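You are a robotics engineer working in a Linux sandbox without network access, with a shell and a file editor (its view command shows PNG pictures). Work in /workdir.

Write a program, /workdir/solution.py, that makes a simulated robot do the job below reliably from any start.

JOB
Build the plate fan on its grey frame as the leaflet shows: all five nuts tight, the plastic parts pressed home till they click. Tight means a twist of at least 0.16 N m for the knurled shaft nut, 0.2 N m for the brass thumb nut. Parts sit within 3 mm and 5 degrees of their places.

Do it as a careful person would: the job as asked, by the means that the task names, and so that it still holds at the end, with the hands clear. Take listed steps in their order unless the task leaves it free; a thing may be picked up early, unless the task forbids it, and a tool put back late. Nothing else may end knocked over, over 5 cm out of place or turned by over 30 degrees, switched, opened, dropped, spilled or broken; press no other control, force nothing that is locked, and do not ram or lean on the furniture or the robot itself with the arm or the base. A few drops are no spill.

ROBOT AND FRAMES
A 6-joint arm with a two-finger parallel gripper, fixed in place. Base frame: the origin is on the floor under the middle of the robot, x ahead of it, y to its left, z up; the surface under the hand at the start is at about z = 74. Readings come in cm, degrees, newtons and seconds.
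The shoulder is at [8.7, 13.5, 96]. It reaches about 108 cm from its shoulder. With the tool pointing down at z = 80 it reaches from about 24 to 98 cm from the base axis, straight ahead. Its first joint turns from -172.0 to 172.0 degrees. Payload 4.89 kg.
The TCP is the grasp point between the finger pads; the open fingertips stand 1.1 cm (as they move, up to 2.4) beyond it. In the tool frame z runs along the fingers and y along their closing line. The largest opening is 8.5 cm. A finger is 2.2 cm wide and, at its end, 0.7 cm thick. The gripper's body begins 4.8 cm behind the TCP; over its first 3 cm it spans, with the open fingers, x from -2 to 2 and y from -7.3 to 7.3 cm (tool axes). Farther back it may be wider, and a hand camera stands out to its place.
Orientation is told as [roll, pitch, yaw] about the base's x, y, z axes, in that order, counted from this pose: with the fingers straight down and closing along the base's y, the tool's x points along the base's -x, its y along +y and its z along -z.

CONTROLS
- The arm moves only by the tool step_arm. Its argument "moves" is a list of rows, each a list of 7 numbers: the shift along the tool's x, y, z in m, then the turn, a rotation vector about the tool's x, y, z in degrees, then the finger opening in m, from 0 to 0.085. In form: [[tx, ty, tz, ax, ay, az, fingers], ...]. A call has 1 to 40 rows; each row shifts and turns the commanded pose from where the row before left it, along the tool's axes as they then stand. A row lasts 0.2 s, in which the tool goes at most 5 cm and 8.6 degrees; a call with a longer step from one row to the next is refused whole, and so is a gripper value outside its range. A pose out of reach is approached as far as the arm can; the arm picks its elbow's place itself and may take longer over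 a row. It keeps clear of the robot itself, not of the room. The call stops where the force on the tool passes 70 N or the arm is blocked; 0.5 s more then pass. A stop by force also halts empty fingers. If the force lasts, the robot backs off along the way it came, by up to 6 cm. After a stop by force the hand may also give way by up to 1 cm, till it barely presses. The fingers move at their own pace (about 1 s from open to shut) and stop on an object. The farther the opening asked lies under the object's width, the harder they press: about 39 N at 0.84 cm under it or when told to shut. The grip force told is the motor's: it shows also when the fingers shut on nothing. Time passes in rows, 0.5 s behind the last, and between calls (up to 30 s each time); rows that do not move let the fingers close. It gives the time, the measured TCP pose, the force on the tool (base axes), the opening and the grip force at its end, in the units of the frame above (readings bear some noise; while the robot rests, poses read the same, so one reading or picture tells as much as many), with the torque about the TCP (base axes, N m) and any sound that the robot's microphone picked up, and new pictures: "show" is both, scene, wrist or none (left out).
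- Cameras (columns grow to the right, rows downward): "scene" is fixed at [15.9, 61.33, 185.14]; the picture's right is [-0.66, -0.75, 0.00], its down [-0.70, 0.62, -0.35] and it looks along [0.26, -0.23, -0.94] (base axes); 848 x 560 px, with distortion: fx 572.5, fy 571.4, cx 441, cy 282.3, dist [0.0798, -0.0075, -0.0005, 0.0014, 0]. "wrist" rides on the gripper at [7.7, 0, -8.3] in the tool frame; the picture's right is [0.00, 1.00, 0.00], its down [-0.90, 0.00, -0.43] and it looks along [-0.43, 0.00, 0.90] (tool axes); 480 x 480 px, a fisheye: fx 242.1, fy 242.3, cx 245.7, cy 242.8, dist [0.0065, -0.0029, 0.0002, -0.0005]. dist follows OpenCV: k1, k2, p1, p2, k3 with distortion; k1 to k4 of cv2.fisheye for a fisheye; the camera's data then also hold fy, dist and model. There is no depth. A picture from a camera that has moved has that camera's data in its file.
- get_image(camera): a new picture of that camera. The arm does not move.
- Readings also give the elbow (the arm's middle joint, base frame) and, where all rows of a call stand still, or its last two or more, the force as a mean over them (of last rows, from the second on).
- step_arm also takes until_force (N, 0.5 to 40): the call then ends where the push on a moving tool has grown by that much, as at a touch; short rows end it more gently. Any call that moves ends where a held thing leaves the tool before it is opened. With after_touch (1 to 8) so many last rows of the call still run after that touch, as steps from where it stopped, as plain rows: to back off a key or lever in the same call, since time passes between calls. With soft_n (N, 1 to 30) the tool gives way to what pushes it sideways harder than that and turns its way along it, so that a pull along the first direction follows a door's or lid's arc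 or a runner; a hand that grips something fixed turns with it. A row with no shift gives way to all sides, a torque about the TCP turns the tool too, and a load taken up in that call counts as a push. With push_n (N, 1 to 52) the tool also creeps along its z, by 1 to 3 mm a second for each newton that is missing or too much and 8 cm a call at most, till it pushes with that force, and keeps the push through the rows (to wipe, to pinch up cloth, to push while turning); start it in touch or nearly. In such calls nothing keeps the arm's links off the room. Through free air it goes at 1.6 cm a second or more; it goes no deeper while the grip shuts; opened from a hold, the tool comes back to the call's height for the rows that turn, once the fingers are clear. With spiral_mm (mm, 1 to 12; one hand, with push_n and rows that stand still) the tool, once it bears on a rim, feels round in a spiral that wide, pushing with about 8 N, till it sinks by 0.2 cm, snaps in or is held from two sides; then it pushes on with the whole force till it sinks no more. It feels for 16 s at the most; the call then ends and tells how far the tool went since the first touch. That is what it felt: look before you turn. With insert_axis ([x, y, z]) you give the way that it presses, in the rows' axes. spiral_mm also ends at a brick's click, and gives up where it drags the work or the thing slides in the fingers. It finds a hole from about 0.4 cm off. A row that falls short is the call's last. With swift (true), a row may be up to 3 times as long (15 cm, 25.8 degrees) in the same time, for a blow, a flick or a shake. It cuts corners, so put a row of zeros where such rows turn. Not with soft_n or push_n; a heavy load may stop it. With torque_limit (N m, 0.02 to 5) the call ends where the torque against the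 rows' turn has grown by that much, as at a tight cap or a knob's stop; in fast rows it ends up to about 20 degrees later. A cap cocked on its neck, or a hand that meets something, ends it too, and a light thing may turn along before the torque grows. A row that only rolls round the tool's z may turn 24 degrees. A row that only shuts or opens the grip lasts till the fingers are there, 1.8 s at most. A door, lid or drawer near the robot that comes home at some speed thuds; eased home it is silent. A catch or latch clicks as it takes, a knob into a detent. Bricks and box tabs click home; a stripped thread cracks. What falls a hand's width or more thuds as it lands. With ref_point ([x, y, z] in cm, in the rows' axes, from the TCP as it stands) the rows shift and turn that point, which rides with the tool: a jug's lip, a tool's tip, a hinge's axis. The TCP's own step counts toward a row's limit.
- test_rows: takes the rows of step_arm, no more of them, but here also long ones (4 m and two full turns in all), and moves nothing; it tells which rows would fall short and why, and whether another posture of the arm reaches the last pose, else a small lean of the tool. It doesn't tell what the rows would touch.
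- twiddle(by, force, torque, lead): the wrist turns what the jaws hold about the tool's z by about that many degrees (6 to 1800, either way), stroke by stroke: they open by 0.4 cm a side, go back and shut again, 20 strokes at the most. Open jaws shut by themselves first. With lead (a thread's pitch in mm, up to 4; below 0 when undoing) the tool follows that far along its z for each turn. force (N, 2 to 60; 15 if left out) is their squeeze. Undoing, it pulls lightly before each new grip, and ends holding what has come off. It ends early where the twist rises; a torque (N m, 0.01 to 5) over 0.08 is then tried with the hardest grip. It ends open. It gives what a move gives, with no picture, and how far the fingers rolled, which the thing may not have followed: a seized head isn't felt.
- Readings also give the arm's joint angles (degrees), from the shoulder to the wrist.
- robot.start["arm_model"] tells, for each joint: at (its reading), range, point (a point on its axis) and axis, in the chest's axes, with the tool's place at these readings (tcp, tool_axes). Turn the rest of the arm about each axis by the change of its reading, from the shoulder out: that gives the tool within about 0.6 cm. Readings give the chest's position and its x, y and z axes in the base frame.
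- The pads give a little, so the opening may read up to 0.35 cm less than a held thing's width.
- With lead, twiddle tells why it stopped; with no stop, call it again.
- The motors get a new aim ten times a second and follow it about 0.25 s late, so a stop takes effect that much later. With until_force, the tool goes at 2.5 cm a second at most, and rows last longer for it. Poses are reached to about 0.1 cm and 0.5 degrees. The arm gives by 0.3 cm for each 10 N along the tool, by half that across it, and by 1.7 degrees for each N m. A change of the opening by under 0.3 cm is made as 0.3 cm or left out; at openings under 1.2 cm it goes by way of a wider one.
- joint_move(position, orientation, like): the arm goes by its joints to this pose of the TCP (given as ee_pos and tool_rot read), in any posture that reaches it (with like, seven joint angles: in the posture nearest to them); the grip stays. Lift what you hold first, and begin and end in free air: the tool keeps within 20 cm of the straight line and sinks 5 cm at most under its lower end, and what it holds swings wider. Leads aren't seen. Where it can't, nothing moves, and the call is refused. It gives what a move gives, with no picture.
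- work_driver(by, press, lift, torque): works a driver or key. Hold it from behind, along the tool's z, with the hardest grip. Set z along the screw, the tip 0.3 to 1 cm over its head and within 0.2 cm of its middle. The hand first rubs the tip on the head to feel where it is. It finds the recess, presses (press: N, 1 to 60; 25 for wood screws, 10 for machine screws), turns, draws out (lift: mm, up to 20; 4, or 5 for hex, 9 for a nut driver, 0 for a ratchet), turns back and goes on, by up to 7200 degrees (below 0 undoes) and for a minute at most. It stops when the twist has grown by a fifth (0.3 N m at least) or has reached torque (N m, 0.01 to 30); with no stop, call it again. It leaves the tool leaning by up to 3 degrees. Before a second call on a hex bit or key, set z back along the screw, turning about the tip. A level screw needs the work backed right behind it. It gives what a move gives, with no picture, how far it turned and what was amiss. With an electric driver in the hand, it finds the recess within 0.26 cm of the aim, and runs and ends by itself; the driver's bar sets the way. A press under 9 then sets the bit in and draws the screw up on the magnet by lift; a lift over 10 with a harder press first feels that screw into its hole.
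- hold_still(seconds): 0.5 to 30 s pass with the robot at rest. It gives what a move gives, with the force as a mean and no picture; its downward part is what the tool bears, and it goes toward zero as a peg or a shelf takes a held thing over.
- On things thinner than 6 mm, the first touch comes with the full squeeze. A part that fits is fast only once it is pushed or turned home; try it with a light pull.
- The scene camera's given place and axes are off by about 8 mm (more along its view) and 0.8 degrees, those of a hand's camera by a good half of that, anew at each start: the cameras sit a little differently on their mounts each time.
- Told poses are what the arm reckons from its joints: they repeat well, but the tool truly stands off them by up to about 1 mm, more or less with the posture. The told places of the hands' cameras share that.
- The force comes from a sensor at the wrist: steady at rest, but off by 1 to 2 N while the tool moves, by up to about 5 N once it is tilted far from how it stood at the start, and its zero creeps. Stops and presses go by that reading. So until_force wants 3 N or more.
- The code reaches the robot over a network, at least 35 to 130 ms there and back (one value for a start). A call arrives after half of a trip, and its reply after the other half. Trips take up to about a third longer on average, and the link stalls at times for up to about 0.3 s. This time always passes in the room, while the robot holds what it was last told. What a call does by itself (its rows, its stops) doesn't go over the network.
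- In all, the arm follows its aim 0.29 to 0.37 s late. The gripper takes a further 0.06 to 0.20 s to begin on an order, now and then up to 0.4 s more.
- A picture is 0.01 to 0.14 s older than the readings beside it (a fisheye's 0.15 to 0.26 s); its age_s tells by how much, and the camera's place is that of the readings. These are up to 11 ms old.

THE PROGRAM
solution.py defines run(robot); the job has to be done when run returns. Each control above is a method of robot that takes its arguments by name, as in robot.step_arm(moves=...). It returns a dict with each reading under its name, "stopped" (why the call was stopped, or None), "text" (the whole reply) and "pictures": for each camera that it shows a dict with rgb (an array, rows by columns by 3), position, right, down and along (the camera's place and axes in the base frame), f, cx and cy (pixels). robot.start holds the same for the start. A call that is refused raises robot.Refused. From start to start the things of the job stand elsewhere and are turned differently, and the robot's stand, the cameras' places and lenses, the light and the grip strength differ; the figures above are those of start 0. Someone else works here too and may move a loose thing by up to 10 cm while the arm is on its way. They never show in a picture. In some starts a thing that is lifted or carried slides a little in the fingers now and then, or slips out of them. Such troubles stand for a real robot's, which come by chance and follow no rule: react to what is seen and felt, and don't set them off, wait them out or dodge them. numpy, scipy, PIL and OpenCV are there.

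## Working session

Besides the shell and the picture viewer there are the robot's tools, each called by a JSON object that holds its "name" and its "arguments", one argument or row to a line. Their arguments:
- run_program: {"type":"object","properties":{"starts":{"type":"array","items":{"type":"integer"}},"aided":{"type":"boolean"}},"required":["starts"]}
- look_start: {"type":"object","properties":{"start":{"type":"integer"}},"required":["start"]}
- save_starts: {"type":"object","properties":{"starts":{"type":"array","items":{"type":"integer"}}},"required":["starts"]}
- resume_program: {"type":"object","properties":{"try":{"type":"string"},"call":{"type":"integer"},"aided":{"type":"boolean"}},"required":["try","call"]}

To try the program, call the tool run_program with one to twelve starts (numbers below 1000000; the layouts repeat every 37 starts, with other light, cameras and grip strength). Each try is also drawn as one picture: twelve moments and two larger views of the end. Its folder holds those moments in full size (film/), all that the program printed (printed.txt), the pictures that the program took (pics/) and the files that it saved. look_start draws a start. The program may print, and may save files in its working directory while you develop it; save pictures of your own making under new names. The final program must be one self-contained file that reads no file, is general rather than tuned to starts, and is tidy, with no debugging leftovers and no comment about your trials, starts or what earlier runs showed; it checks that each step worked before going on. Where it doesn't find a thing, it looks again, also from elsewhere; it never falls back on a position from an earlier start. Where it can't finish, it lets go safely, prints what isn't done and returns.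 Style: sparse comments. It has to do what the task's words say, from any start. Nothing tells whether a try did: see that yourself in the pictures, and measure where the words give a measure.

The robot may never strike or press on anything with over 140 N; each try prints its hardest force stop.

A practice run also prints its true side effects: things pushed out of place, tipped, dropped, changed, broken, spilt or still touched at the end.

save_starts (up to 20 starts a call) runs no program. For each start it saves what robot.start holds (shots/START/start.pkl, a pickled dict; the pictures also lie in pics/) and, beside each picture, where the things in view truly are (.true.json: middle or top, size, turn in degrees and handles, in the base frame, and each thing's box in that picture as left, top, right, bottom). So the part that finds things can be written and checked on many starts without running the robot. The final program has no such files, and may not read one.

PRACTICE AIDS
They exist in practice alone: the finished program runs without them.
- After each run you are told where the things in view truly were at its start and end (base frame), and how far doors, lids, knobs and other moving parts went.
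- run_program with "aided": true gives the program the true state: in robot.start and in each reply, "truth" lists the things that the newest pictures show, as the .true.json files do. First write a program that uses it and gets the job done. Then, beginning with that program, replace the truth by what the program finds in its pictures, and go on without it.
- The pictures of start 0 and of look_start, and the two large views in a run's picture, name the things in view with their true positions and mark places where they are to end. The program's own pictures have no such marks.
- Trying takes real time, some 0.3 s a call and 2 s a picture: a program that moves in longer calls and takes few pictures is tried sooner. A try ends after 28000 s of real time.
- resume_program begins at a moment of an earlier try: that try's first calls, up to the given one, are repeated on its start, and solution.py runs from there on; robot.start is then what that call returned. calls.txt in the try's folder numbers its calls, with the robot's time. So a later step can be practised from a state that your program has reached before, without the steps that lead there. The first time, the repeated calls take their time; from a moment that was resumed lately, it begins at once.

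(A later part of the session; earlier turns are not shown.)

```bash
cd /workdir/dev; cat src/a_head.py src/a_models.py src/b_arm.py
```

```text
"""Builds the plate fan on its frame. Lengths in cm, angles in degrees, heights over the bench."""
from dataclasses import dataclass

import cv2
import numpy as np
from scipy.ndimage import binary_fill_holes, distance_transform_edt
from scipy.optimize import least_squares
from scipy.spatial.transform import Rotation

BENCH = 74.0
SAFE = 13.0           # the frame and the parts all stand lower than this
DOWN = np.diag([-1.0, 1.0, -1.0])
UP = np.array([0.0, 0.0, 1.0])


class Failed(Exception):
    pass


def spin(yaw):
    return Rotation.from_euler("z", yaw, degrees=True).as_matrix()


def attitude(yaw, tilt=0.0):
    """Tool axes; a positive tilt swings the fingers toward the camera's side."""
    return spin(yaw) @ Rotation.from_euler("y", tilt, degrees=True).as_matrix() @ DOWN


def heading(angle):
    return np.array([np.cos(np.radians(angle)), np.sin(np.radians(angle))])


def bearing_of(v):
    return np.degrees(np.arctan2(v[1], v[0]))


def wrap(angle, period=360.0):
    return (angle + period / 2) % period - period / 2


def at(xy, height):
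    return np.array([xy[0], xy[1], BENCH + height])


def apart(a, b):
    return float(np.hypot(a[0] - b[0], a[1] - b[1]))


def placed(points, pose):
    """Points given in a thing's own axes, for the thing standing at pose (x, y, yaw)."""
    return np.asarray(points, float) @ spin(pose[2]).T + at(pose, 0)


def tip_length(gap):
    """How far the fingertips stand beyond the TCP."""
    return np.sqrt(5.75 ** 2 - (gap / 2 - 0.55) ** 2) - 3.33


MAT = (60, 112, 78)
STEEL, WHITE, BLACK, BRASS, BLUE = (140, 140, 140), (220, 215, 205), (14, 14, 14), (165, 125, 42), (45, 72, 130)
SHADE = (20, 36, 26)
PALE, WARM, COOL, DARK = (1.0, -0.3, 0.3), (1.0, 0.0, -0.5), (-0.3, -0.3, 1.0), (0.3, -1.0, 0.0)


@dataclass(frozen=True)
class Kind:
    name: str
    top: float        # height of the face that the camera measures
    face: tuple       # (half size, colour) from the outside in; a half size is a radius or (along, across)
    rims: tuple       # half sizes of the face's outer and inner edge
    tint: tuple       # colour direction in which the face differs from what lies round it
    width: float      # between the fingers
    tips: float       # height of the fingertips when they hold it
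    bulk: float       # radius of all of it
    dome: float = 0.0     # how far it rises over that face
    upright: object = None    # for a part that has tumbled, its kind when it stands

    @property
    def square(self):
        return isinstance(self.rims[0], tuple)

    @property
    def height(self):
        return self.top + self.dome

    @property
    def size(self):
        return (*(2 * half for half in (self.rims[0] if self.square else (self.bulk, self.bulk))), self.height)

    def sides(self):
        """The hand's turns against the part at which it can be held, each with the width there."""
        if self.square:
            return [(turn, 2 * self.rims[0][turn % 180 == 0]) for turn in (0, 90, 180, 270)]
        return [(turn, self.width) for turn in range(0, 360, 10)]

    @property
    def period(self):
        """The turn after which it fits again; 0 for a round part."""
        return 180 if self.square else 90 if self is GUARD else 0


STATOR = Kind("stator", 2.38, ((2.5, (190, 180, 170)), (2.3, (130, 72, 38)), (1.52, WHITE), (1.0, SHADE)),
              (1.52, 1.0), (0.0, 0.5, 0.5), 5.1, 1.0, 2.6)
BEARING = Kind("bearing", 0.98, ((1.6, STEEL), (1.35, (58, 55, 57)), (0.88, STEEL), (0.6, SHADE)),
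               (1.58, 0.62), PALE, 3.2, 0.2, 1.6)
SPACER = Kind("spacer", 1.13, ((0.93, BRASS), (0.62, SHADE)), (0.92, 0.62), WARM, 1.85, 0.25, 1.0)
ROTOR = Kind("rotor", 5.68, ((2.55, STEEL), (1.17, BLACK)), (2.1, 1.17), PALE, 4.15, 3.5, 3.1)
NUT = Kind("shaft nut", 1.5, ((1.35, STEEL), (0.39, BLACK)), (1.35, 0.39), PALE, 2.7, 0.3, 1.4)
IMPELLER = Kind("impeller", 3.2, ((6.2, (62, 88, 122)), (2.58, BLUE), (2.12, (20, 36, 40))),
                (2.58, 2.12), COOL, 5.15, 2.5, 7.5)
CAP = Kind("nose cap", 1.3, ((2.6, WHITE),), (2.61,), PALE, 5.2, 0.3, 2.6, dome=0.7)
CAPACITOR = Kind("capacitor", 2.52, (((1.8, 1.0), (52, 49, 50)),), ((1.8, 1.0),), DARK, 2.0, 1.0, 2.1)
BLOCK = Kind("terminal block", 2.19, (((1.5, 0.9), (200, 112, 50)), ((1.2, 0.25), (170, 140, 120))),
             ((1.5, 0.89),), WARM, 1.8, 0.9, 1.8)
COVER = Kind("cover", 3.85, (((2.7, 3.9), STEEL), ((1.5, 0.7), (190, 160, 40))), ((2.7, 3.9),), PALE, 5.4, 1.9, 4.8)
SLEEVE = Kind("sleeve", 3.56, ((0.8, STEEL), (0.32, BLACK)), (0.79, 0.32), PALE, 1.6, 1.5, 0.8)
GUARD = Kind("guard", 5.0, ((5.5, (34, 58, 42)), (2.1, (22, 22, 22)), (1.3, STEEL)), (1.3,), (0.4, 0.3, 0.3), 3.6, 4.05, 12.2)
THUMB = Kind("thumb nut", 1.5, ((1.2, BRASS), (0.3, BLACK)), (1.2, 0.3), WARM, 2.4, 0.3, 1.2)
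SPINDLE = Kind("shaft", 7.8, (), (0.6,), PALE, 1.2, 4.2, 0.6)

# The frame's own axes: the origin under the shaft, x toward the terminal box.
SHAFT, BOX = (0.0, 0.0), (13.0, 0.0)
STUDS = ((8.0, 8.0), (-8.0, -8.0), (8.0, -8.0), (-8.0, 8.0))


@dataclass(frozen=True)
class Step:
    kind: Kind
    place: tuple
    clear: float          # heights of the part's foot: just over what it goes onto,
    snug: float           # where the close fit begins,
    rest: float           # where it comes to rest,
    home: float           # and when it is pressed or screwed home
    pressed: bool = False
    pitch: float = 0.0    # mm
    twist: float = 0.0    # N m


LEAFLET = (
    Step(STATOR, SHAFT, 7.8, 3.2, 0.6, 0.6),
    Step(BEARING, SHAFT, 7.8, 6.4, 3.2, 3.2),
    Step(SPACER, SHAFT, 7.8, 6.4, 4.2, 4.2),
    Step(BEARING, SHAFT, 7.8, 6.4, 5.4, 5.4),
    Step(ROTOR, SHAFT, 7.8, 4.2, 0.95, 0.95),
    Step(NUT, SHAFT, 7.8, 7.8, 7.2, 6.45, pitch=1.25, twist=0.21),
    Step(IMPELLER, SHAFT, 8.0, 6.7, 3.65, 3.45, pressed=True),
    Step(CAP, SHAFT, 8.0, 8.0, 6.87, 6.7, pressed=True),
    Step(BLOCK, (13.0, -1.8), 1.5, 1.5, 1.0, 0.85, pressed=True),
    Step(CAPACITOR, (13.0, 1.8), 3.2, 1.5, 1.0, 0.85, pressed=True),
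    Step(COVER, BOX, 3.6, 3.6, 0.55, 0.42, pressed=True),
    *(Step(SLEEVE, stud, 11.0, 11.0, 5.6, 5.6) for stud in STUDS),
    Step(GUARD, SHAFT, 7.8, 7.8, 6.0, 6.0),
    *(Step(THUMB, stud, 11.0, 11.0, 10.2, 9.55, pitch=1.0, twist=0.26) for stud in STUDS))


def rim(half, height, side, tint, centre=(0.0, 0.0), hole=False):
    """Edge points of a round or square face: x, y, z, outward normal, height of the side below, tint."""
    if isinstance(half, tuple):
        runs = []
        for k, (nx, ny) in enumerate(((1, 0), (0, 1), (-1, 0), (0, -1))):
            out, run = half[k % 2], half[1 - k % 2]
            t = np.linspace(0.25 - run, run - 0.25, int(4 * run) + 5)
            runs.append(np.c_[nx * out - ny * t, ny * out + nx * t, 0 * t + nx, 0 * t + ny])
        xy, normal = np.hsplit(np.vstack(runs), 2)
    else:
        normal = heading(np.linspace(0, 360, int(12 * half) + 20, endpoint=False)).T
        xy = half * normal
    ones = np.ones((len(xy), 1))
    return np.hstack([xy + centre, height * ones, -normal if hole else normal, 0 * ones, side * ones, ones * tint])


def part_rims(kind):
    edges = [rim(half, kind.top, kind.top, kind.tint, hole=i > 0) for i, half in enumerate(kind.rims)]
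    if kind is ROTOR:
        return edges[1]
    if kind is GUARD:
        lugs = np.vstack([rim(0.86, 3.55, 0.0, DARK, stud) for stud in STUDS])
        edges.append(lugs[np.hypot(lugs[:, 0], lugs[:, 1]) > 10.8])
    return np.vstack(edges)


def frame_rims():
    plate, tab = rim((10.0, 10.0), 0.4, 0.4, PALE), rim((3.1, 4.46), 0.35, 0.35, PALE, (13.1, 0.0))
    hub = rim(3.13, 0.55, 0.55, PALE)
    spokes = np.vstack([rim(half, 0.55, 0.55, PALE) for half in ((7.2, 0.52), (0.52, 7.2))])
    return np.vstack([
        rim(8.35, 5.5, 5.0, PALE), rim(7.75, 5.5, 5.5, PALE, hole=True),
        plate[(np.abs(plate[:, :2]).min(1) < 9) & ((plate[:, 0] < 9.9) | (np.abs(plate[:, 1]) > 5))],
        tab[tab[:, 0] > 10.3], hub[np.abs(hub[:, :2]).min(1) > 0.8],
        spokes[(np.abs(spokes[:, :2]).max(1) > 3.4) & (np.abs(spokes[:, :2]).max(1) < 7.1)],
        rim((2.4, 3.6), 0.7, 0.3, (-0.4, -0.3, -0.3), BOX),
        *(rim(0.89, 5.5, 5.0, PALE, stud) for stud in STUDS)])


def frame_relief(x, y, fitted=()):
    """Height of the frame, with the parts of the fitted steps, at points in the frame's axes."""
    r = np.hypot(x, y)
    corner = np.hypot(np.abs(x) - 8, np.abs(y) - 8)
    rib = (np.abs(np.abs(x) - np.abs(y)) < 0.45) & (r > 8) & (r < 11)
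    solids = [((np.maximum(np.abs(x), np.abs(y)) < 10) & (r > 7.75), 0.4),
              ((np.abs(x - 13.1) < 3.1) & (np.abs(y) < 4.45), 0.35),
              ((np.abs(x - 13) < 2.4) & (np.abs(y) < 3.6), 0.7),
              ((r < 3.13) | ((np.minimum(np.abs(x), np.abs(y)) < 0.5) & (r < 8)), 0.55),
              ((np.abs(r - 8.05) < 0.3) | (corner < 0.9) | rib, 5.5),
              (r < 1.0, 3.2), (r < 0.6, 7.8), (corner < 0.35, 11.0)]
    for step in fitted:
        solids += part_solids(step.kind, x - step.place[0], y - step.place[1], step.home)
    return np.max([mask * height for mask, height in solids], axis=0)


def beyond_frame(points):
    """How far points in the frame's axes lie outside its plate."""
    x, y = points[..., 0], np.abs(points[..., 1])
    return np.minimum(np.maximum(np.abs(x), y) - 10, np.maximum(np.abs(x - 13.1) - 3.1, y - 4.5))


def part_solids(kind, x, y, foot=0.0):
    r = np.hypot(x, y)
    if kind.square:
        return [((np.abs(x) < kind.rims[0][0]) & (np.abs(y) < kind.rims[0][1]), foot + kind.top)]
    if kind is GUARD:
        lugs = (np.abs(np.abs(x) - np.abs(y)) < 1.6) & (r < 12.5)
        return [(lugs | (r < 8.7), foot + 3.7), (r < 1.7, foot + 5.0)]
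    if kind in (ROTOR, IMPELLER):
        return [(r < kind.bulk, foot + 2.55), (r < kind.width / 2, foot + kind.top)]
    return [(r < kind.bulk, foot + kind.height)]


def hand_boxes(gap):
    """The hand as boxes (low corner, high corner) in the tool's axes; the finger parts come first."""
    tip, inner = tip_length(gap), gap / 2
    fingers = [((-1.1, inner, tip - 1.8), (1.1, inner + 0.85, tip)),
               ((-1.4, inner, tip - 3.8), (1.4, inner + 1.5, tip - 1.8)),
               ((-2.0, inner - 0.2, tip - 5.8), (2.0, inner + 3.1, tip - 3.8)),
               ((-2.0, min(inner - 0.6, 1.0), -9.0), (2.0, max(inner + 3.1, 6.5), tip - 5.6))]
    mirrored = [((a[0], -b[1], a[2]), (b[0], -a[1], b[2])) for a, b in fingers]
    return np.array(fingers + mirrored + [((-2.0, -4.0, -8.0), (2.0, 4.0, -4.8)), ((-3.8, -4.3, -15.0), (3.8, 4.3, -7.8)),
                                          ((3.0, -2.6, -13.0), (10.2, 2.6, -7.0)), ((-6.5, -6.5, -32.0), (6.5, 6.5, -15.0))])


def hand_points(gap):
    grid = np.indices((4, 4, 4)).reshape(3, -1).T / 3
    return np.array([low + grid * (high - low) for low, high in hand_boxes(gap)])


def local(points, pose):
    """Points of the room in the axes of a thing that stands at pose."""
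    return (points - at(pose, 0)) @ spin(pose[2])


def lattice(centre, half, step):
    """A square of points on the bench: rows along x, columns along y."""
    ticks = np.arange(-int(half / step), int(half / step) + 1) * step
    x, y = np.meshgrid(ticks + centre[0], ticks + centre[1], indexing="ij")
    return np.dstack([x, y, 0 * x + BENCH])


class Arm:
    """The arm's readings, and its aim: the commanded pose, from which rows are counted."""
    UPPER_AND_FORE, WRIST, HAND, SIDE = 81.7, 10.0, 24.2, 13.3

    def __init__(self, robot):
        self.robot = robot
        self.axis = np.add(robot.start["chest position"], robot.start["arm_model"]["point"][0])
        self.grip = min(robot.start["finger_gap"], 8.5)
        self.aim, self.aim_rot = np.zeros(3), np.eye(3)
        self.heard = ""
        self.take(robot.start)

    def take(self, reply):
        self.reply = reply
        self.heard += str(reply.get("heard", ""))
        self.pos = np.array(reply["ee_pos"], float)
        self.rot = Rotation.from_euler("xyz", reply["tool_rot"], degrees=True).as_matrix() @ DOWN
        self.gap = reply["finger_gap"]
        joints = reply["joint angles"]
        rough = joints[0] - joints[-1]
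        self.yaw = rough + wrap(reply["tool_rot"][2] - rough)
        self.tilt = reply["tool_rot"][1]
        if np.linalg.norm(self.pos - self.aim) > 0.2:
            self.aim = self.pos
        if np.degrees(Rotation.from_matrix(self.rot.T @ self.aim_rot).magnitude()) > 0.45:
            self.aim_rot = self.rot
        return reply

    @property
    def height(self):
        return self.pos[2] - BENCH

    def outward(self, xy):
        """The first joint's angle with the tool over xy."""
        v = np.moveaxis(np.asarray(xy)[..., :2] - self.axis[:2], -1, 0)
        return bearing_of(v) - np.degrees(np.arcsin(np.minimum(1.0, self.SIDE / np.hypot(*v))))

    def wrist(self, pos, yaw, tilt):
        """Where the forearm ends at this pose: how far out from the shoulder and how far above it."""
        fingers = attitude(yaw, tilt)[:, 2]
        flange = pos - self.HAND * fingers
        cos, sin = heading(self.outward(flange))
        x, y, z = np.moveaxis(flange - self.axis, -1, 0)
        lean = np.arctan2(fingers[0] * cos + fingers[1] * sin, -fingers[2])
        return x * cos + y * sin - self.WRIST * np.cos(lean), z - self.WRIST * np.sin(lean)

    def slack(self, pos, yaw=0.0, tilt=0.0):
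        """How much farther the arm could stretch at this pose."""
        return self.UPPER_AND_FORE - np.hypot(*self.wrist(pos, yaw, tilt))

    def drawn_in(self, pos, yaw, tilt, spare):
        """The place, drawn toward the first joint until the arm reaches it."""
        away = np.r_[heading(bearing_of(pos - self.axis)), 0.0]
        for _ in range(6):
            pos = pos - away * max(spare - self.slack(pos, yaw, tilt), 0.0)
        return pos

    def roll(self, xy, yaw):
        """The last joint's angle at this place and yaw."""
        return wrap(self.outward(xy) - yaw)

    def rows(self, poses):
        rows = []
        for (last, last_rot), (pos, rot) in zip([(self.aim, self.aim_rot), *poses], poses):
            turn = Rotation.from_matrix(last_rot.T @ rot).as_rotvec(degrees=True)
            rows.append([float(v) for v in (*(last_rot.T @ (pos - last) / 100), *turn, self.grip / 100)])
        return rows

    def run(self, poses, **options):
        """Through these poses; False if something stopped it."""
        for i in range(0, len(poses), 40):
            reply = self.robot.step_arm(moves=self.rows(poses[i:i + 40]), **options)
            self.aim, self.aim_rot = poses[i:i + 40][-1]
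            if self.take(reply)["stopped"]:
                return False
        return True

    def reaches(self, pos, yaw, tilt):
        """Whether the hand can come down to this pose from above."""
        way = self.line(pos + SAFE * UP, yaw, tilt)
        way = way[::-(len(way) // 38 + 1)][::-1] + [(pos, attitude(yaw, tilt))]
        return "would fall short" not in self.robot.test_rows(moves=self.rows(way))

    def line(self, pos, yaw, tilt):
        """Poses along a line that is straight where the arm reaches, with the last joint turning evenly."""
        yaw = self.outward(pos) - self.roll(pos, yaw)
        spare = min(self.slack(pos, yaw, tilt), self.slack(self.aim, self.yaw, self.tilt), 1.0)
        count = 1
        while True:
            t = np.linspace(0, 1, count + 1)
            places = self.aim + t[:, None] * (pos - self.aim)
            swing = self.outward(places)
            yaws = swing + (1 - t) * (self.yaw - swing[0]) + t * (yaw - swing[-1])
            tilts = self.tilt + t * (tilt - self.tilt)
            for i in range(1, count):
                places[i] = self.drawn_in(places[i], yaws[i], tilts[i], spare)
            if np.linalg.norm(np.diff(places, axis=0), axis=1).max() < 3.5 and np.hypot(np.diff(yaws), np.diff(tilts)).max() < 7:
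                return [(places[i], attitude(yaws[i], tilts[i])) for i in range(1, count + 1)]
            count += 1 + count // 8

    def move(self, pos, yaw, tilt=0.0, exact=False):
        """Through free air. It lands from a little above, which takes the arm out of its dead band."""
        rot, goal = attitude(yaw, tilt), pos
        for _ in range(5):
            if not self.run(self.line(goal + 0.6 * UP, yaw, tilt) + [(goal + 0.3 * UP, rot), (goal, rot), (goal, rot)]):
                return False
            miss = (pos - self.pos) * (1, 1, 0.4)
            if np.linalg.norm(miss) < (0.035 if exact else 0.3) and self.aim_rot is rot:
                break
            goal = goal + 0.6 * (pos - self.pos) if self.aim is goal else pos
        return np.linalg.norm(miss) < 0.3

    def shift(self, by, step, **options):
        goal, count = self.aim + by, int(np.linalg.norm(by) / step) + 1
        way = [(place, self.aim_rot) for place in np.linspace(self.aim, goal, count + 1)[1:]]
        return self.run(way, **options) and np.linalg.norm(self.pos - goal) < 0.4

    def rise(self, by, step, **options):
        return self.shift(by * UP, step, **options)

    def stay(self, rows=1, **options):
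        return self.run([(self.aim, self.aim_rot)] * rows, **options)

    def fingers(self, gap):
        self.grip = float(np.clip(gap, 0.0, 8.5))
        self.stay()
```

```bash
cd /workdir/dev; cat src/c_view.py
```

```text
class View:
    """One picture. A hand camera's place is the TCP plus a lever, its axes the told ones turned by a twist."""

    def __init__(self, picture, arm=None, mount=None):
        self.picture = picture
        self.told = np.array([picture["right"], picture["down"], picture["along"]], float)
        self.axes, self.pos = self.told, np.array(picture["position"], float)
        rgb = picture["rgb"].astype(np.float32)
        self.usable = np.ones(rgb.shape[:2], np.uint8)
        if arm is not None:
            self.tcp, self.tool = arm.pos, arm.rot
            self.remount(mount)
            self.mask_hand(arm.gap)
        soft = cv2.blur(rgb, (5, 5))
        green = (soft[..., 1] > 1.3 * soft[..., 0]) & (soft[..., 1] > 1.12 * soft[..., 2]) & (soft[..., 1] > 45)
        mat = np.median(soft[green], axis=0) if green.mean() > 0.02 else MAT
        self.rgb = rgb * np.float32(np.divide(MAT, mat))

    def remount(self, mount):
        self.pos = self.tcp + mount[:3] @ self.told
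        self.axes = Rotation.from_rotvec(mount[3:6], degrees=True).as_matrix().T @ self.told

    def mask_hand(self, gap):
        rows, cols = np.indices(self.usable.shape)
        self.usable[np.hypot(cols - self.picture["cx"], rows - self.picture["cy"]) > 1.05 * self.picture["f"]] = 0
        for box in hand_points(gap)[:-2]:
            self.usable[self.region(self.tcp + box @ self.tool.T)] = 0
        self.usable = cv2.erode(self.usable, np.ones((5, 5), np.uint8))

    def region(self, points, margin=0):
        """The pixels that a convex thing with these points covers."""
        mask = np.zeros_like(self.usable)
        cv2.fillConvexPoly(mask, cv2.convexHull(self.project(points).round().astype(np.int32)), 1)
        return cv2.dilate(mask, np.ones((2 * margin + 1,) * 2, np.uint8)) > 0

    def outlines(self):
        soft = cv2.GaussianBlur(np.sqrt(np.maximum(self.rgb, 0) + 4), (0, 0), 0.9)
        return np.tanh(np.sqrt((cv2.Sobel(soft, -1, 1, 0) ** 2 + cv2.Sobel(soft, -1, 0, 1) ** 2).sum(2)) / 6)

    def project(self, points):
        p, k = self.picture, self.picture["dist"]
        x, y, z = np.moveaxis((np.asarray(points) - self.pos) @ self.axes.T, -1, 0)
        if p["model"] == "fisheye":
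            r = np.hypot(x, y) + 1e-9
            t = np.arctan2(r, z)
            scale = t * np.polyval([*k[3::-1], 1.0], np.minimum(t * t, 3.0)) / r
            u, v = x * scale, y * scale
        else:
            a, b = np.clip([x, y] / np.maximum(z, 1e-3), -1.5, 1.5)
            r2 = a * a + b * b
            scale = np.polyval([k[4], k[1], k[0], 1.0], r2)
            u = a * scale + 2 * k[2] * a * b + k[3] * (r2 + 2 * a * a)
            v = b * scale + 2 * k[3] * a * b + k[2] * (r2 + 2 * b * b)
        return np.stack([p["f"] * u + p["cx"], p["fy"] * v + p["cy"]], -1)

    def sample(self, pixels):
        """Colours at a 2-D array of pixels, and which of them show the room."""
        pixels = pixels.astype(np.float32)
        return (cv2.remap(self.rgb, pixels, None, cv2.INTER_CUBIC, borderMode=cv2.BORDER_REPLICATE),
                cv2.remap(self.usable, pixels, None, cv2.INTER_NEAREST) > 0)

    def plan(self, centre, half, height, step):
        """The picture as a map of a level plane: rows along x, columns along y."""
        points = lattice(centre, half, step) + height * UP
        return (points[..., 0], points[..., 1], *self.sample(self.project(points)))


def shades(rgb):
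    """Colour as its difference from the bench mat: two hues and, weighted lightly, the brightness."""
    def features(c):
        c = np.maximum(np.asarray(c, np.float32), 0)
        total = c.sum(-1) + 45
        return np.stack([(c[..., 0] - c[..., 1]) / total, (c[..., 2] - c[..., 1]) / total, 0.2 * np.log(total)], -1)
    return features(rgb) - features(MAT)


def foreign(rgb):
    """0 on the mat, even in shadow, up to 1 on anything that is not green."""
    rgb = np.maximum(rgb, 0)
    green = (rgb[..., 1] - np.maximum(rgb[..., 0], 0.8 * rgb[..., 2] + 0.2 * rgb[..., 0])) / (rgb[..., 1] + 12)
    return np.clip((0.24 - green) / 0.16, 0, 1)


def find_edges(view, points, normals, rims, reach):
    """For each model point the nearby pixel with the strongest step of its tint, and the way across the edge."""
    pixels = view.project(points)
    along = view.project(points + 0.01 * np.cross(normals, UP)) - pixels
    along /= np.linalg.norm(along, axis=1, keepdims=True)
    across = along[:, ::-1] * (1, -1)
    across *= np.sign(((view.project(points + 0.01 * normals) - pixels) * across).sum(1))[:, None]
    steps = np.arange(-reach - 1, reach + 1.01, 0.25)
    grid = pixels[:, None, None] + steps[:, None, None] * across[:, None, None] + np.array([[-1], [0], [1]]) * along[:, None, None]
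    rgb, seen = view.sample(grid.reshape(len(points), -1, 2))
    level = (rgb * rims[:, None, 7:]).sum(2).reshape(len(points), -1, 3).mean(2)
    drop = level[:, :-6] - level[:, 6:]
    best = drop.argmax(1)
    inner = np.clip(best, 1, drop.shape[1] - 2)
    before, peak, after = (drop[np.arange(len(points)), inner + i] for i in (-1, 0, 1))
    shift = steps[inner + 3] + 0.125 * (before - after) / np.minimum(before - 2 * peak + after, -1e-6)
    # A low side that faces the camera would blur into the edge above it.
    side = ((view.project(points - rims[:, 6:7] * UP) - pixels) * across).sum(1)
    expected = seen.all(1) & ((side < 0.5) | (side > 3.5))
    return pixels + shift[:, None] * across, across, expected, expected & (best == inner) & (peak > 5)


def edge_errors(view, points, edges):
    pixels, across, _, found = edges
    return ((view.project(points[found]) - pixels[found]) * across[found]).sum(1)


def fit_rims(view, rims, pose, reaches=(5, 3, 2, 1.5), free=(0, 1, 2), hidden=None):
    """Refines pose (x, y, yaw, rise) on the picture's edges; also gives the share and number of edge points met."""
    pose, free = np.array([*pose, 0.0][:4], float), list(free)
    shown = rims if hidden is None else rims[~hidden(view, placed(rims[:, :3], pose), pose)]

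    def points(change):
        moved = pose.copy()
        moved[free] += change
        return placed(shown[:, :3], moved) + moved[3] * UP

    for reach in reaches:
        edges = find_edges(view, points(0), shown[:, 3:6] @ spin(pose[2]).T, shown, reach)
        if edges[3].sum() < 10:
            return pose, 0.0, 0
        fit = least_squares(lambda c: np.r_[edge_errors(view, points(c), edges), 0.1 * c], np.zeros(len(free)),
                            loss="cauchy", f_scale=0.25 * reach)
        pose[free] += fit.x
    met = int((np.abs(edge_errors(view, points(0), edges)) < 0.7).sum())
    return pose, met / edges[2].sum(), met


def match(view, kind, centre, half, step):
    """Places (likeness, x, y, yaw) where the picture shows the kind's top face with mat round it, the best first."""
    outer = kind.face[0][0]
    margin = 2.6 if kind is IMPELLER else 1.5
    size = int(((np.hypot(*outer) if kind.square else outer) + margin) / step) + 1
    x, y, rgb, seen = view.plan(centre, half + size * step, kind.top, step)
    image = shades(rgb) * seen[..., None]
    energy, mat = (image ** 2).sum(2), (1 - foreign(rgb)) * seen
    u, v = np.indices((2 * size + 1,) * 2) * step - size * step
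    blur = max(0.5, np.linalg.norm(view.pos - at(centre, kind.top)) / view.picture["f"] / step)
    best, turn = np.zeros(x.shape, np.float32), np.zeros(x.shape)
    for yaw in np.arange(0, 180, 80 * step) if kind.square else (0.0,):
        c, s = heading(yaw)

        def beyond(extent):
            if kind.square:
                return np.maximum(np.abs(c * u + s * v) - extent[0], np.abs(c * v - s * u) - extent[1])
            return np.hypot(u, v) - extent

        face = np.zeros((*u.shape, 3), np.float32) + np.float32(MAT)
        for extent, colour in kind.face:
            face += np.clip(0.5 - beyond(extent) / step, 0, 1)[..., None] * (colour - face)
        window = np.float32(beyond(outer) < (0.0 if kind in (GUARD, IMPELLER) else 0.8))
        model = shades(cv2.GaussianBlur(face, (0, 0), blur)) * window[..., None]
        common = sum(cv2.filter2D(image[..., i], -1, model[..., i]) for i in range(3))
        likeness = 2 * common / (cv2.filter2D(energy, -1, window) + (model ** 2).sum())
        if kind is not GUARD:
            around = np.float32(np.abs(beyond(outer) - margin + 0.5) < 0.5)
            likeness *= np.minimum(cv2.filter2D(mat, -1, around / around.sum()) / 0.62, 1)
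        turn[likeness > best] = yaw
        best = np.maximum(best, likeness)
    peaks = (best > 0.6) & (best == cv2.dilate(best, np.ones((size, size), np.uint8))) & seen
    peaks &= np.hypot(x - centre[0], y - centre[1]) <= half
    return sorted(zip(best[peaks].tolist(), x[peaks], y[peaks], turn[peaks]), reverse=True)


def search_frame(view, centre, half, step, openings=0.7):
    """The frame's likeliest pose near centre: solid where its plate and ring are, mat in its openings and round it."""
    size = int(18 / step)
    u, v = np.indices((2 * size + 1,) * 2) * step - size * step
    layers = []
    for height in (0.4, 5.5):
        x, y, rgb, seen = view.plan(centre, half + size * step, height, step)
        layers.append(np.float32((2 * foreign(rgb) - 1) * seen))
    ring = np.float32(np.abs(np.hypot(u, v) - 8.05) < 0.35)
    ring_score = cv2.filter2D(layers[1], -1, ring / ring.sum())
    best = (-1.0, None)
    for yaw in range(0, 360, 4):
        c, s = heading(yaw)
        a, b = c * u + s * v, c * v - s * u
        solid = frame_relief(a, b) > 0
        near = cv2.dilate(np.uint8(solid), np.ones((int(4 / step),) * 2, np.uint8)) > 0
        middle = np.hypot(u, v) < 7.0
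        model = sum(sign * mask / mask.sum() for sign, mask in (
            (1, solid & ~middle), (-1, near & ~solid & ~middle), (openings, solid & middle), (-openings, ~solid & middle)))
        score = (cv2.filter2D(layers[0], -1, np.float32(model)) + 0.6 * ring_score) / (2.6 + 2 * openings)
        score[np.hypot(x - centre[0], y - centre[1]) > half] = -1
        i = np.unravel_index(score.argmax(), score.shape)
        best = max(best, (float(score[i]), (x[i], y[i], yaw)), key=lambda item: item[0])
    return best


def behind_frame(fitted):
    """A test for points that the frame or its fitted parts hide from a view; the guard is seen through."""
    solid = [step for step in fitted if step.kind is not GUARD]

    def hidden(view, points, pose):
        rays = view.pos - points
        rises = np.r_[np.arange(0.45, 6, 0.2), np.arange(6, 11, 0.4)]
        samples = points[:, None] + rises[:, None] * (rays / rays[:, 2:])[:, None]
        x, y, z = np.moveaxis(local(samples, pose), -1, 0)
        return (frame_relief(x, y, solid) > z).any(1)
    return hidden


def calibrate(views, poses, mount):
    """The hand camera's mount and the frame's pose, from views of the bare frame with its pose in each."""
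    rims, hidden = frame_rims(), behind_frame(())
    shown = [rims[~hidden(view, placed(rims[:, :3], pose), pose)] for view, pose in zip(views, poses)]
    state = np.r_[mount, poses[0][:3]]

    def errors(state):
        for view in views:
            view.remount(state)
        return np.concatenate([edge_errors(view, placed(r[:, :3], state[6:]), e) for view, r, e in zip(views, shown, edges)]
                              + [state[:6] - mount])

    for scale, reach in ((3.0, 2.0), (0.5, 3.0), (0.4, 2.0), (0.35, 1.5)):
        edges = [find_edges(view, placed(r[:, :3], pose) + pose[3] * UP, r[:, 3:6] @ spin(pose[2]).T, r, reach)
                 for view, r, pose in zip(views, shown, poses)]
        state = least_squares(errors, state, loss="cauchy", f_scale=scale).x
        met = (np.abs(errors(state)) < 0.7).sum() / sum(e[2].sum() for e in edges)
        poses = [(*state[6:], 0.0)] * len(views)
    return state[:6], state[6:], met


def guard_turn(view, centre):
    """The guard's yaw, from the four arms that stand out of its rim."""
    yaws = np.arange(0.0, 90.0, 0.5)
    angles = (yaws[:, None] + (45, 135, 225, 315)).ravel()
    spots = np.multiply.outer(np.linspace(9.0, 10.7, 6), np.c_[heading(angles).T, 0 * angles]) + at(centre, 3.55)
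    rgb, seen = view.sample(view.project(spots))
    dark = ((foreign(rgb) - 0.3) * seen).reshape(6, -1, 4).sum((0, 2))
    return yaws[np.convolve(np.r_[dark[-4:], dark, dark[:4]], np.ones(9), "valid").argmax()]


def fit_part(view, kind, pose, reaches=(3, 2, 1.5)):
    pose, share, _ = fit_rims(view, part_rims(kind), pose, reaches, (0, 1, 2) if kind.period else (0, 1))
    return pose[:3], share


@dataclass(eq=False)
class Find:
    kind: Kind
    pose: tuple
    likeness: float
    rival: float = 0.0    # by how much another kind fits that place better

    @property
    def rank(self):
        return self.likeness - 2 * self.rival

    @property
    def sure(self):
        return self.likeness > 0.72 and not self.rival


def identify(view, kinds, centre, half, step):
    finds = [Find(kind, (x, y, guard_turn(view, (x, y)) if kind is GUARD else yaw), likeness)
             for kind in kinds for likeness, x, y, yaw in match(view, kind, centre, half, step)]
    for find in finds:
        find.rival = max(other.likeness - find.likeness for other in finds
                         if apart(other.pose, find.pose) < min(max(other.kind.bulk, find.kind.bulk), 8.5))
    return [find for find in finds if find.rank > 0.55]


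def outlined(kind, blob):
    """A tumbled part as a box round the blob's points, its width along the axis about which it is to be rolled."""
    centre, (length, width), yaw = cv2.minAreaRect(np.float32(blob))
    if (length > width) != (kind is SLEEVE or max(length, width) > 7):
        length, width, yaw = width, length, yaw + 90
    height = np.clip(np.prod(kind.size) / (length * width + 1e-3), min(kind.size), max(kind.size))
    shape = Kind(kind.name, height, (), ((length / 2, width / 2),), kind.tint, width, max(0.15, height / 2 - 1.45),
                 np.hypot(length, width) / 2, dome=max(kind.size) - height, upright=kind)
    return Find(shape, (*centre, yaw), 0.5)


def strays(view, kind, centre, half, covered):
    """Things on the mat, outside the covered pixels, that by size and colour could be a part of this kind, however it lies."""
    points = lattice(centre, half + kind.bulk, 0.08) + np.mean(kind.size) / 2 * UP
    pixels = view.project(points).astype(np.float32)
    rgb, seen = view.sample(pixels)
    rgb = cv2.blur(rgb, (3, 3))
    things = np.uint8((foreign(rgb) > 0.4) & (cv2.remap(covered, pixels, None, cv2.INTER_NEAREST) == 0) | ~seen)
    count, labels = cv2.connectedComponents(cv2.morphologyEx(things, cv2.MORPH_OPEN, np.ones((3, 3), np.uint8)))
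    cut_off = set(np.r_[labels[0], labels[-1], labels[:, 0], labels[:, -1], labels[~seen]])
    least, middle, most = sorted(kind.size)
    finds = []
    for blob in (labels == label for label in range(1, count) if label not in cut_off):
        red, green, blue = rgb[blob].mean(0)
        coloured = (red > 1.7 * blue) == (kind.tint is WARM) and (red + green > 80 or kind is CAPACITOR)
        if coloured and blob.sum() * 0.08 ** 2 > 0.4 * least * middle:
            find = outlined(kind, points[blob][:, :2])
            short, long = sorted(find.kind.size[:2])
            if 0.75 * least < short < 1.35 * middle + 0.3 and 0.75 * middle < long < 1.35 * most + 0.3 and find.kind.width < 8:
                finds.append(find)
    return finds


def marked(view, kind, pose):
    """How strongly anything pale, such as a screw or a tag, stands out on a square part's top."""
    x, y, rgb, _ = view.plan(pose, kind.bulk, kind.top, 0.05)
    inside = (np.abs(local(np.dstack([x, y, x]), pose)[..., :2]) < np.subtract(kind.rims[0], 0.35)).all(2)
    blue = cv2.blur(rgb[..., 2], (4, 4))[inside]
    return (blue.max() - np.median(blue)) / (np.median(blue) + 30)


class Ground:
    """Where a view shows the mat, and the bench: the mat with the things that lie on it."""
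    STEP = 0.3

    def __init__(self, view, centre, half):
        x, y, rgb, seen = view.plan(centre, half, 0.0, self.STEP)
        self.eye, self.corner = view.pos, np.array([x[0, 0], y[0, 0]])
        self.mat = (foreign(cv2.blur(rgb, (2, 2))) < 0.5) & seen
        self.bench = binary_fill_holes(self.mat)

    def islands(self):
        _, _, stats, middles = cv2.connectedComponentsWithStats(np.uint8(self.bench & ~self.mat))
        area = stats[1:, cv2.CC_STAT_AREA] * self.STEP ** 2
        return list(self.corner + self.STEP * middles[1:, ::-1][(area > 0.9) & (area < 400)])

    def behind(self, layer, points):
        """Whether the layer (mat or bench) is seen through each point, so that nothing else stands there."""
        drop = np.maximum(self.eye[2] - points[..., 2:], 1e-3)
        feet = self.eye[:2] + (points[..., :2] - self.eye[:2]) * (self.eye[2] - BENCH) / drop
        cells = np.clip((feet - self.corner) / self.STEP + 1.5, 0, len(layer) + 1).astype(int)
        return np.pad(layer, 1)[cells[..., 0], cells[..., 1]]


@dataclass
class Grasp:
    pos: np.ndarray
    yaw: float
    tilt: float
    width: float
    play: float = 1.6

    @property
    def pose(self):
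        return self.pos, self.yaw, self.tilt

    @property
    def gap(self):
        return min(8.5, self.width + self.play)


class Hold:
    """A part in the fingers, and how it looked there when they had shut."""

    def __init__(self, kind, pose, grasp, arm, view):
        self.kind, self.source, self.grasp, self.gap = kind, pose, grasp, arm.gap
        self.foot = arm.rot.T @ (at(pose, 0) - arm.pos) * (1, 0, 1)
        turn = pose[2] - arm.yaw
        self.turn = 90 * round(turn / 90) if kind.square else turn if kind is GUARD else 0.0
        faces = [rim(kind.rims[0] if kind.square else kind.width / 2, kind.top, 0.0, PALE)[:, :3]]
        if kind is GUARD:
            lug = min(STUDS, key=lambda stud: apart(placed([*stud, 0.0], pose), view.pos))
            faces.append(rim(0.86, 3.55, 0.0, PALE, lug)[:, :3])
        self.marks = [np.nonzero(view.region(placed(face, pose), 3) & (view.usable > 0)) for face in faces]
        self.looks = view.outlines()
        body = rim(kind.rims[0] if kind.square else 2.1 if kind is GUARD else kind.bulk, 0.0, 0.0, PALE)[:, :3]
        self.hides = view.region(placed(np.vstack([body, body + kind.height * UP]), pose), 6)

    def slide(self, view):
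        """By how many pixels it has slid in the fingers; infinite if it no longer looks the same."""
        outlines, slides = view.outlines(), []
        shifts = np.indices((49, 13)).reshape(2, -1).T - (24, 6)
        for rows, cols in self.marks:
            alike = [np.corrcoef(self.looks[rows, cols], outlines[rows + down, cols + right])[0, 1] for down, right in shifts]
            slides.append(np.abs(shifts[np.argmax(alike)]).max() if max(alike) > 0.42 else np.inf)
        return max(slides)
```

```bash
cd /workdir/dev; cat src/d_site.py
```

```text
class Site:
    """What is known of the bench, and the moves by which the hand looks at it."""

    def __init__(self, robot):
        self.robot, self.arm = robot, Arm(robot)
        wrist = robot.start["pictures"]["wrist"]
        lever = np.subtract(wrist["position"], self.arm.pos)
        self.camera = self.arm.rot.T @ lever
        self.mount = np.r_[np.array([wrist["right"], wrist["down"], wrist["along"]]) @ lever, 0.0, 0.0, 0.0]
        self.frame = self.hold = None
        self.fitted, self.loose, self.grounds, self.upset = [], [], [], set()

    @property
    def hang(self):
        """How far the fingertips or the held part reach below the TCP."""
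        return 3.0 if self.hold is None else -(self.arm.rot @ self.hold.foot)[2]

    @property
    def cruise(self):
        return SAFE + max(self.hang, 3.0)

    def has(self, kind):
        return any(step.kind is kind for step in self.fitted)

    def in_reach(self, points, spare=1.5):
        return self.arm.slack(np.asarray(points) * (1, 1, 0) + (BENCH + SAFE + 5) * UP) > spare

    def lift(self):
        for _ in range(3):
            if self.arm.height < self.cruise - 0.4:
                self.arm.rise(self.cruise - self.arm.height, 1.5)

    def travel(self, pos, yaw, tilt=0.0, exact=False):
        """Up, across and, feeling for anything in the way, down."""
        self.lift()
        above = at(pos, max(self.cruise, pos[2] - BENCH))
        if not self.arm.move(above, yaw, tilt):
            return False
        if above[2] > pos[2] + 0.7 and not self.arm.rise(pos[2] + 0.6 - self.arm.aim[2], 0.5, until_force=6):
            return False
        return self.arm.move(pos, yaw, tilt, exact) if exact or above[2] > pos[2] else True

    def picture(self):
        view = View(self.robot.get_image(camera="wrist")["pictures"]["wrist"], self.arm, self.mount)
        if self.hold is not None:
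            view.usable[self.hold.hides] = 0
        return view

    def scene(self):
        return View(self.robot.get_image(camera="scene")["pictures"]["scene"])

    def look(self, xy, height, yaw=None):
        """A picture with the camera over xy, or as near to that as the arm reaches."""
        arm, out = self.arm, self.arm.outward(xy)
        for yaw, tilt in ((out, 0), (out + 155, 0), (out + 155, 25)) if yaw is None else ((yaw, 0),):
            pos = at(xy, height) - attitude(yaw, tilt) @ self.camera
            pos[2] = max(pos[2], BENCH + self.cruise)
            if arm.slack(pos, yaw, tilt) > 1.5:
                break
        pos = arm.drawn_in(pos, yaw, tilt, 1.5)
        pos[:2] += heading(bearing_of(pos - arm.axis)) * max(25 - apart(pos, arm.axis), 0.0)
        self.travel(pos, arm.outward(pos) - np.clip(arm.roll(pos, yaw), -165, 165), tilt)
        return self.picture()

    def find_frame(self):
        """Where it last stood, else where the scene camera sees it, with the arm swung out of the way."""
        arm, guess = self.arm, self.frame
        openings = 0.0 if self.has(IMPELLER) else 0.7
        for swing in (None, -20, 50, 10, -50, None):
            if guess is not None:
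                view = self.look(guess, 34)
                score, pose = search_frame(view, guess, 14, 0.3, openings)
                if score > 0.48:
                    self.frame = np.array(pose)
                    return view
            if swing is not None:
                self.travel(at(arm.axis[:2] + 40 * heading(swing), 32), swing)
            scene = self.scene()
            middle = scene.pos + scene.axes[2] * (BENCH - scene.pos[2]) / scene.axes[2][2]
            score, pose = search_frame(scene, middle, 50, 0.5, openings)
            guess = pose if score > 0.35 else None
        raise Failed("the frame was not found")

    def calibrate(self):
        for _ in range(3):
            views = [self.find_frame()]
            centre, out = self.frame[:2], self.arm.outward(self.frame)
            views += [self.look(centre, 24.5, out + turn) for turn in (-135, -45, 45, 135)]
            views += [self.look(centre + 9 * heading(out + turn), 28, out) for turn in (-90, 90)]
            poses = [fit_rims(view, frame_rims(), search_frame(view, centre, 2.5, 0.25)[1], free=(0, 1, 2, 3),
                              hidden=behind_frame(()))[0] for view in views]
            mount, frame, met = calibrate(views, poses, self.mount)
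            if met > 0.78:
                self.mount, self.frame = mount, frame
                self.grounds += [Ground(view, frame, 45) for view in views]
                return
        raise Failed("the frame could not be measured")

    def fit_frame(self, view, reaches=(7, 4, 2.5, 1.5)):
        pose, share, met = fit_rims(view, frame_rims(), self.frame, reaches, hidden=behind_frame(self.fitted))
        return pose[:3], share, met

    def measure_frame(self, place):
        """The frame lies loose, so it is measured anew for every part."""
        guarded = self.has(GUARD)
        for _ in range(3):
            xy = placed([*place, 0.0], self.frame) if guarded else self.frame
            out = self.arm.outward(xy)
            yaw = bearing_of(xy[:2] - self.frame[:2]) + 90 if guarded else self.frame[2]
            yaw = out + wrap(yaw - out, 180 if guarded else 90)
            for turn in (0, 90, 180):
                pose, share, met = self.fit_frame(self.look(xy, 24.5, yaw + turn))
                if share > (0.35 if guarded else 0.65) and met > 70:
                    self.frame = pose
                    return
                if share < 0.2:
                    break
            self.frame = self.fit_frame(self.find_frame())[0]
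        raise Failed("the frame could not be measured")

    def frame_stayed(self, view, place):
        pose, share, _ = self.fit_frame(view, (3, 2, 1.5))
        return share > 0.27 and apart(*(placed([*place, 0.0], p) for p in (pose, self.frame))) < 0.35

    def note(self, view, centre, half, step):
        kinds = {step.kind for step in LEAFLET[len(self.fitted):]}
        finds = [find for find in identify(view, kinds, centre, half, step) if beyond_frame(local(at(find.pose, 0), self.frame)) > 0]
        self.loose += finds
        for kind in kinds & self.upset:
            others = [find for find in self.known() if find.kind is not kind and not find.kind.upright]
            tumbled = strays(view, kind, centre, half, self.silhouettes(view, centre, half + 12, others))
            self.loose += tumbled
            finds += tumbled
        return finds

    def survey(self, spacing, height):
        """Looks from above at everything that lies on the mat, and at whatever those looks bring into sight."""
        self.grounds.append(Ground(self.scene(), self.frame, 75))
        spots = [spot for ground in self.grounds for spot in ground.islands()]
        done = []
        while True:
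            spots = [spot for spot in spots if 9 < apart(spot, self.frame) < 70 and apart(spot, self.arm.axis) < 107
                     and all(apart(spot, other) > spacing for other in done)]
            if not spots:
                return
            last = max(spots, key=lambda spot: bearing_of(spot - self.arm.axis[:2]))
            done.append(np.mean([spot for spot in spots if apart(spot, last) < spacing], axis=0))
            view = self.look(done[-1], height)
            self.note(view, done[-1], spacing + 8, 0.0045 * height)
            self.grounds.append(Ground(view, done[-1], 55))
            spots += self.grounds[-1].islands()

    def known(self):
        """The likeliest finds, one for each place and no more of a kind than are still to be fitted."""
        left, kept = [step.kind for step in LEAFLET[len(self.fitted):]], []
        for find in sorted(self.loose, key=lambda find: -find.likeness):
            if find.sure and find.kind in left and all(apart(find.pose, other.pose) > 1.5 for other in kept):
                kept.append(find)
                left.remove(find.kind)
        return kept + [find for find in self.loose if find.kind.upright and all(apart(find.pose, other.pose) > 2 for other in kept)]

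    def relief(self, points, finds):
        """Height of the frame and of these loose parts over points of the bench."""
        x, y, _ = np.moveaxis(local(points, self.frame), -1, 0)
        heights = frame_relief(x, y, self.fitted) * 1.0
        for find in finds:
            x, y, _ = np.moveaxis(local(points, find.pose), -1, 0)
            for mask, height in part_solids(find.kind, x, y):
                heights = np.maximum(heights, mask * height)
        return heights

    def silhouettes(self, view, centre, half, finds):
        """The pixels in which a view shows the frame or these loose parts."""
        points = lattice(centre, half, 0.15).reshape(-1, 3)
        heights = self.relief(points, finds)
        mask = np.zeros_like(view.usable)
        for level in np.arange(0.0, heights.max(), 0.2):
            cols, rows = np.clip(view.project(points[heights > level] + level * UP).round().astype(int), 0, len(mask) - 1).T
            mask[rows, cols] = 1
        return cv2.dilate(mask, np.ones((5, 5), np.uint8))

    def on_bench(self, points):
        return np.any([ground.behind(ground.bench, points) for ground in self.grounds], axis=0)

    def crowding(self, grasps, part):
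        """For each grasp, how near the hand comes to known things and how much of it is in unseen space."""
        points = lattice(part, 32 if any(grasp.tilt for grasp in grasps) else 16, 0.4).reshape(-1, 3)
        heights = self.relief(points, [find for find in self.known() if apart(find.pose, part) > 1.5])
        tops = (points + heights[:, None] * UP)[heights > 0]
        costs = []
        for grasp in grasps:
            boxes, rot = hand_boxes(grasp.gap), attitude(grasp.yaw, grasp.tilt)
            near = ((tops - grasp.pos) @ rot)[:, None]
            outside = np.maximum(np.maximum((boxes[:, 0] - near) * (1, 1, 0), near - boxes[:, 1]), 0)
            room = np.linalg.norm(outside, axis=2).min(initial=2.0)
            body = grasp.pos + hand_points(grasp.gap + 1).reshape(-1, 3) * (1.15, 1.1, 1) @ rot.T
            unseen = (~self.on_bench(body[body[:, 2] < BENCH + 17])).sum()
            costs.append(np.interp(room, (0, 0.5, 1.2, 2), (300, 40, 4, 0)) + min(unseen, 100))
        return np.array(costs)

    def easiest(self, grasps, part, limit=np.inf):
        """The least crowded of the grasps that the arm reaches, upright if that can be."""
        arm = self.arm
        grasps = [grasp for grasp in grasps if abs(arm.roll(grasp.pos, grasp.yaw)) < 166 and
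                  arm.axis[2] + arm.wrist(*grasp.pose)[1] > BENCH + 12 and
                  min(arm.slack(grasp.pos + rise * UP, grasp.yaw, grasp.tilt) for rise in (0, SAFE + 1)) > 1.2]
        effort = [abs(arm.roll(grasp.pos, grasp.yaw)) / 200 + (100 + abs(grasp.tilt) if grasp.tilt else 0) for grasp in grasps]
        crowding = self.crowding(grasps, part)
        for i in np.argsort(crowding + effort):
            if crowding[i] < limit and arm.reaches(*grasps[i].pose):
                return grasps[i]
        return None

    def free_spots(self, kind, near):
        """Places on the bench with room for the part and within the upright hand's reach, the best first."""
        points = lattice(self.frame, 70, 1.0)
        bench = self.on_bench(points)
        room = distance_transform_edt(bench & (self.relief(points, self.known()) == 0))
        out = np.linalg.norm(points[..., :2] - self.arm.axis[:2], axis=2)
        costs = (np.linalg.norm(points[..., :2] - near[:2], axis=2) + 2 * np.abs(out - np.clip(out, 52, 70))
                 - 8 * np.minimum(room, kind.bulk + 6) - 4 * np.minimum(distance_transform_edt(bench), 14))
        usable = self.in_reach(points, 4) & (out > 38) & (room > kind.bulk + 1)
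        spots = points[usable][np.argsort(costs[usable])]
        while len(spots):
            yield spots[0]
            spots = spots[np.linalg.norm(spots - spots[0], axis=1) > 5]

    def is_bare(self, spot, radius):
        ground = Ground(self.look(spot, 23 + radius), spot, radius + 3)
        patch = lattice(spot, radius, 0.3).reshape(-1, 3)
        patch = patch[np.linalg.norm(patch - spot, axis=1) < radius]
        return (~ground.behind(ground.mat, patch)).sum() < 2 + 0.01 * len(patch)
```

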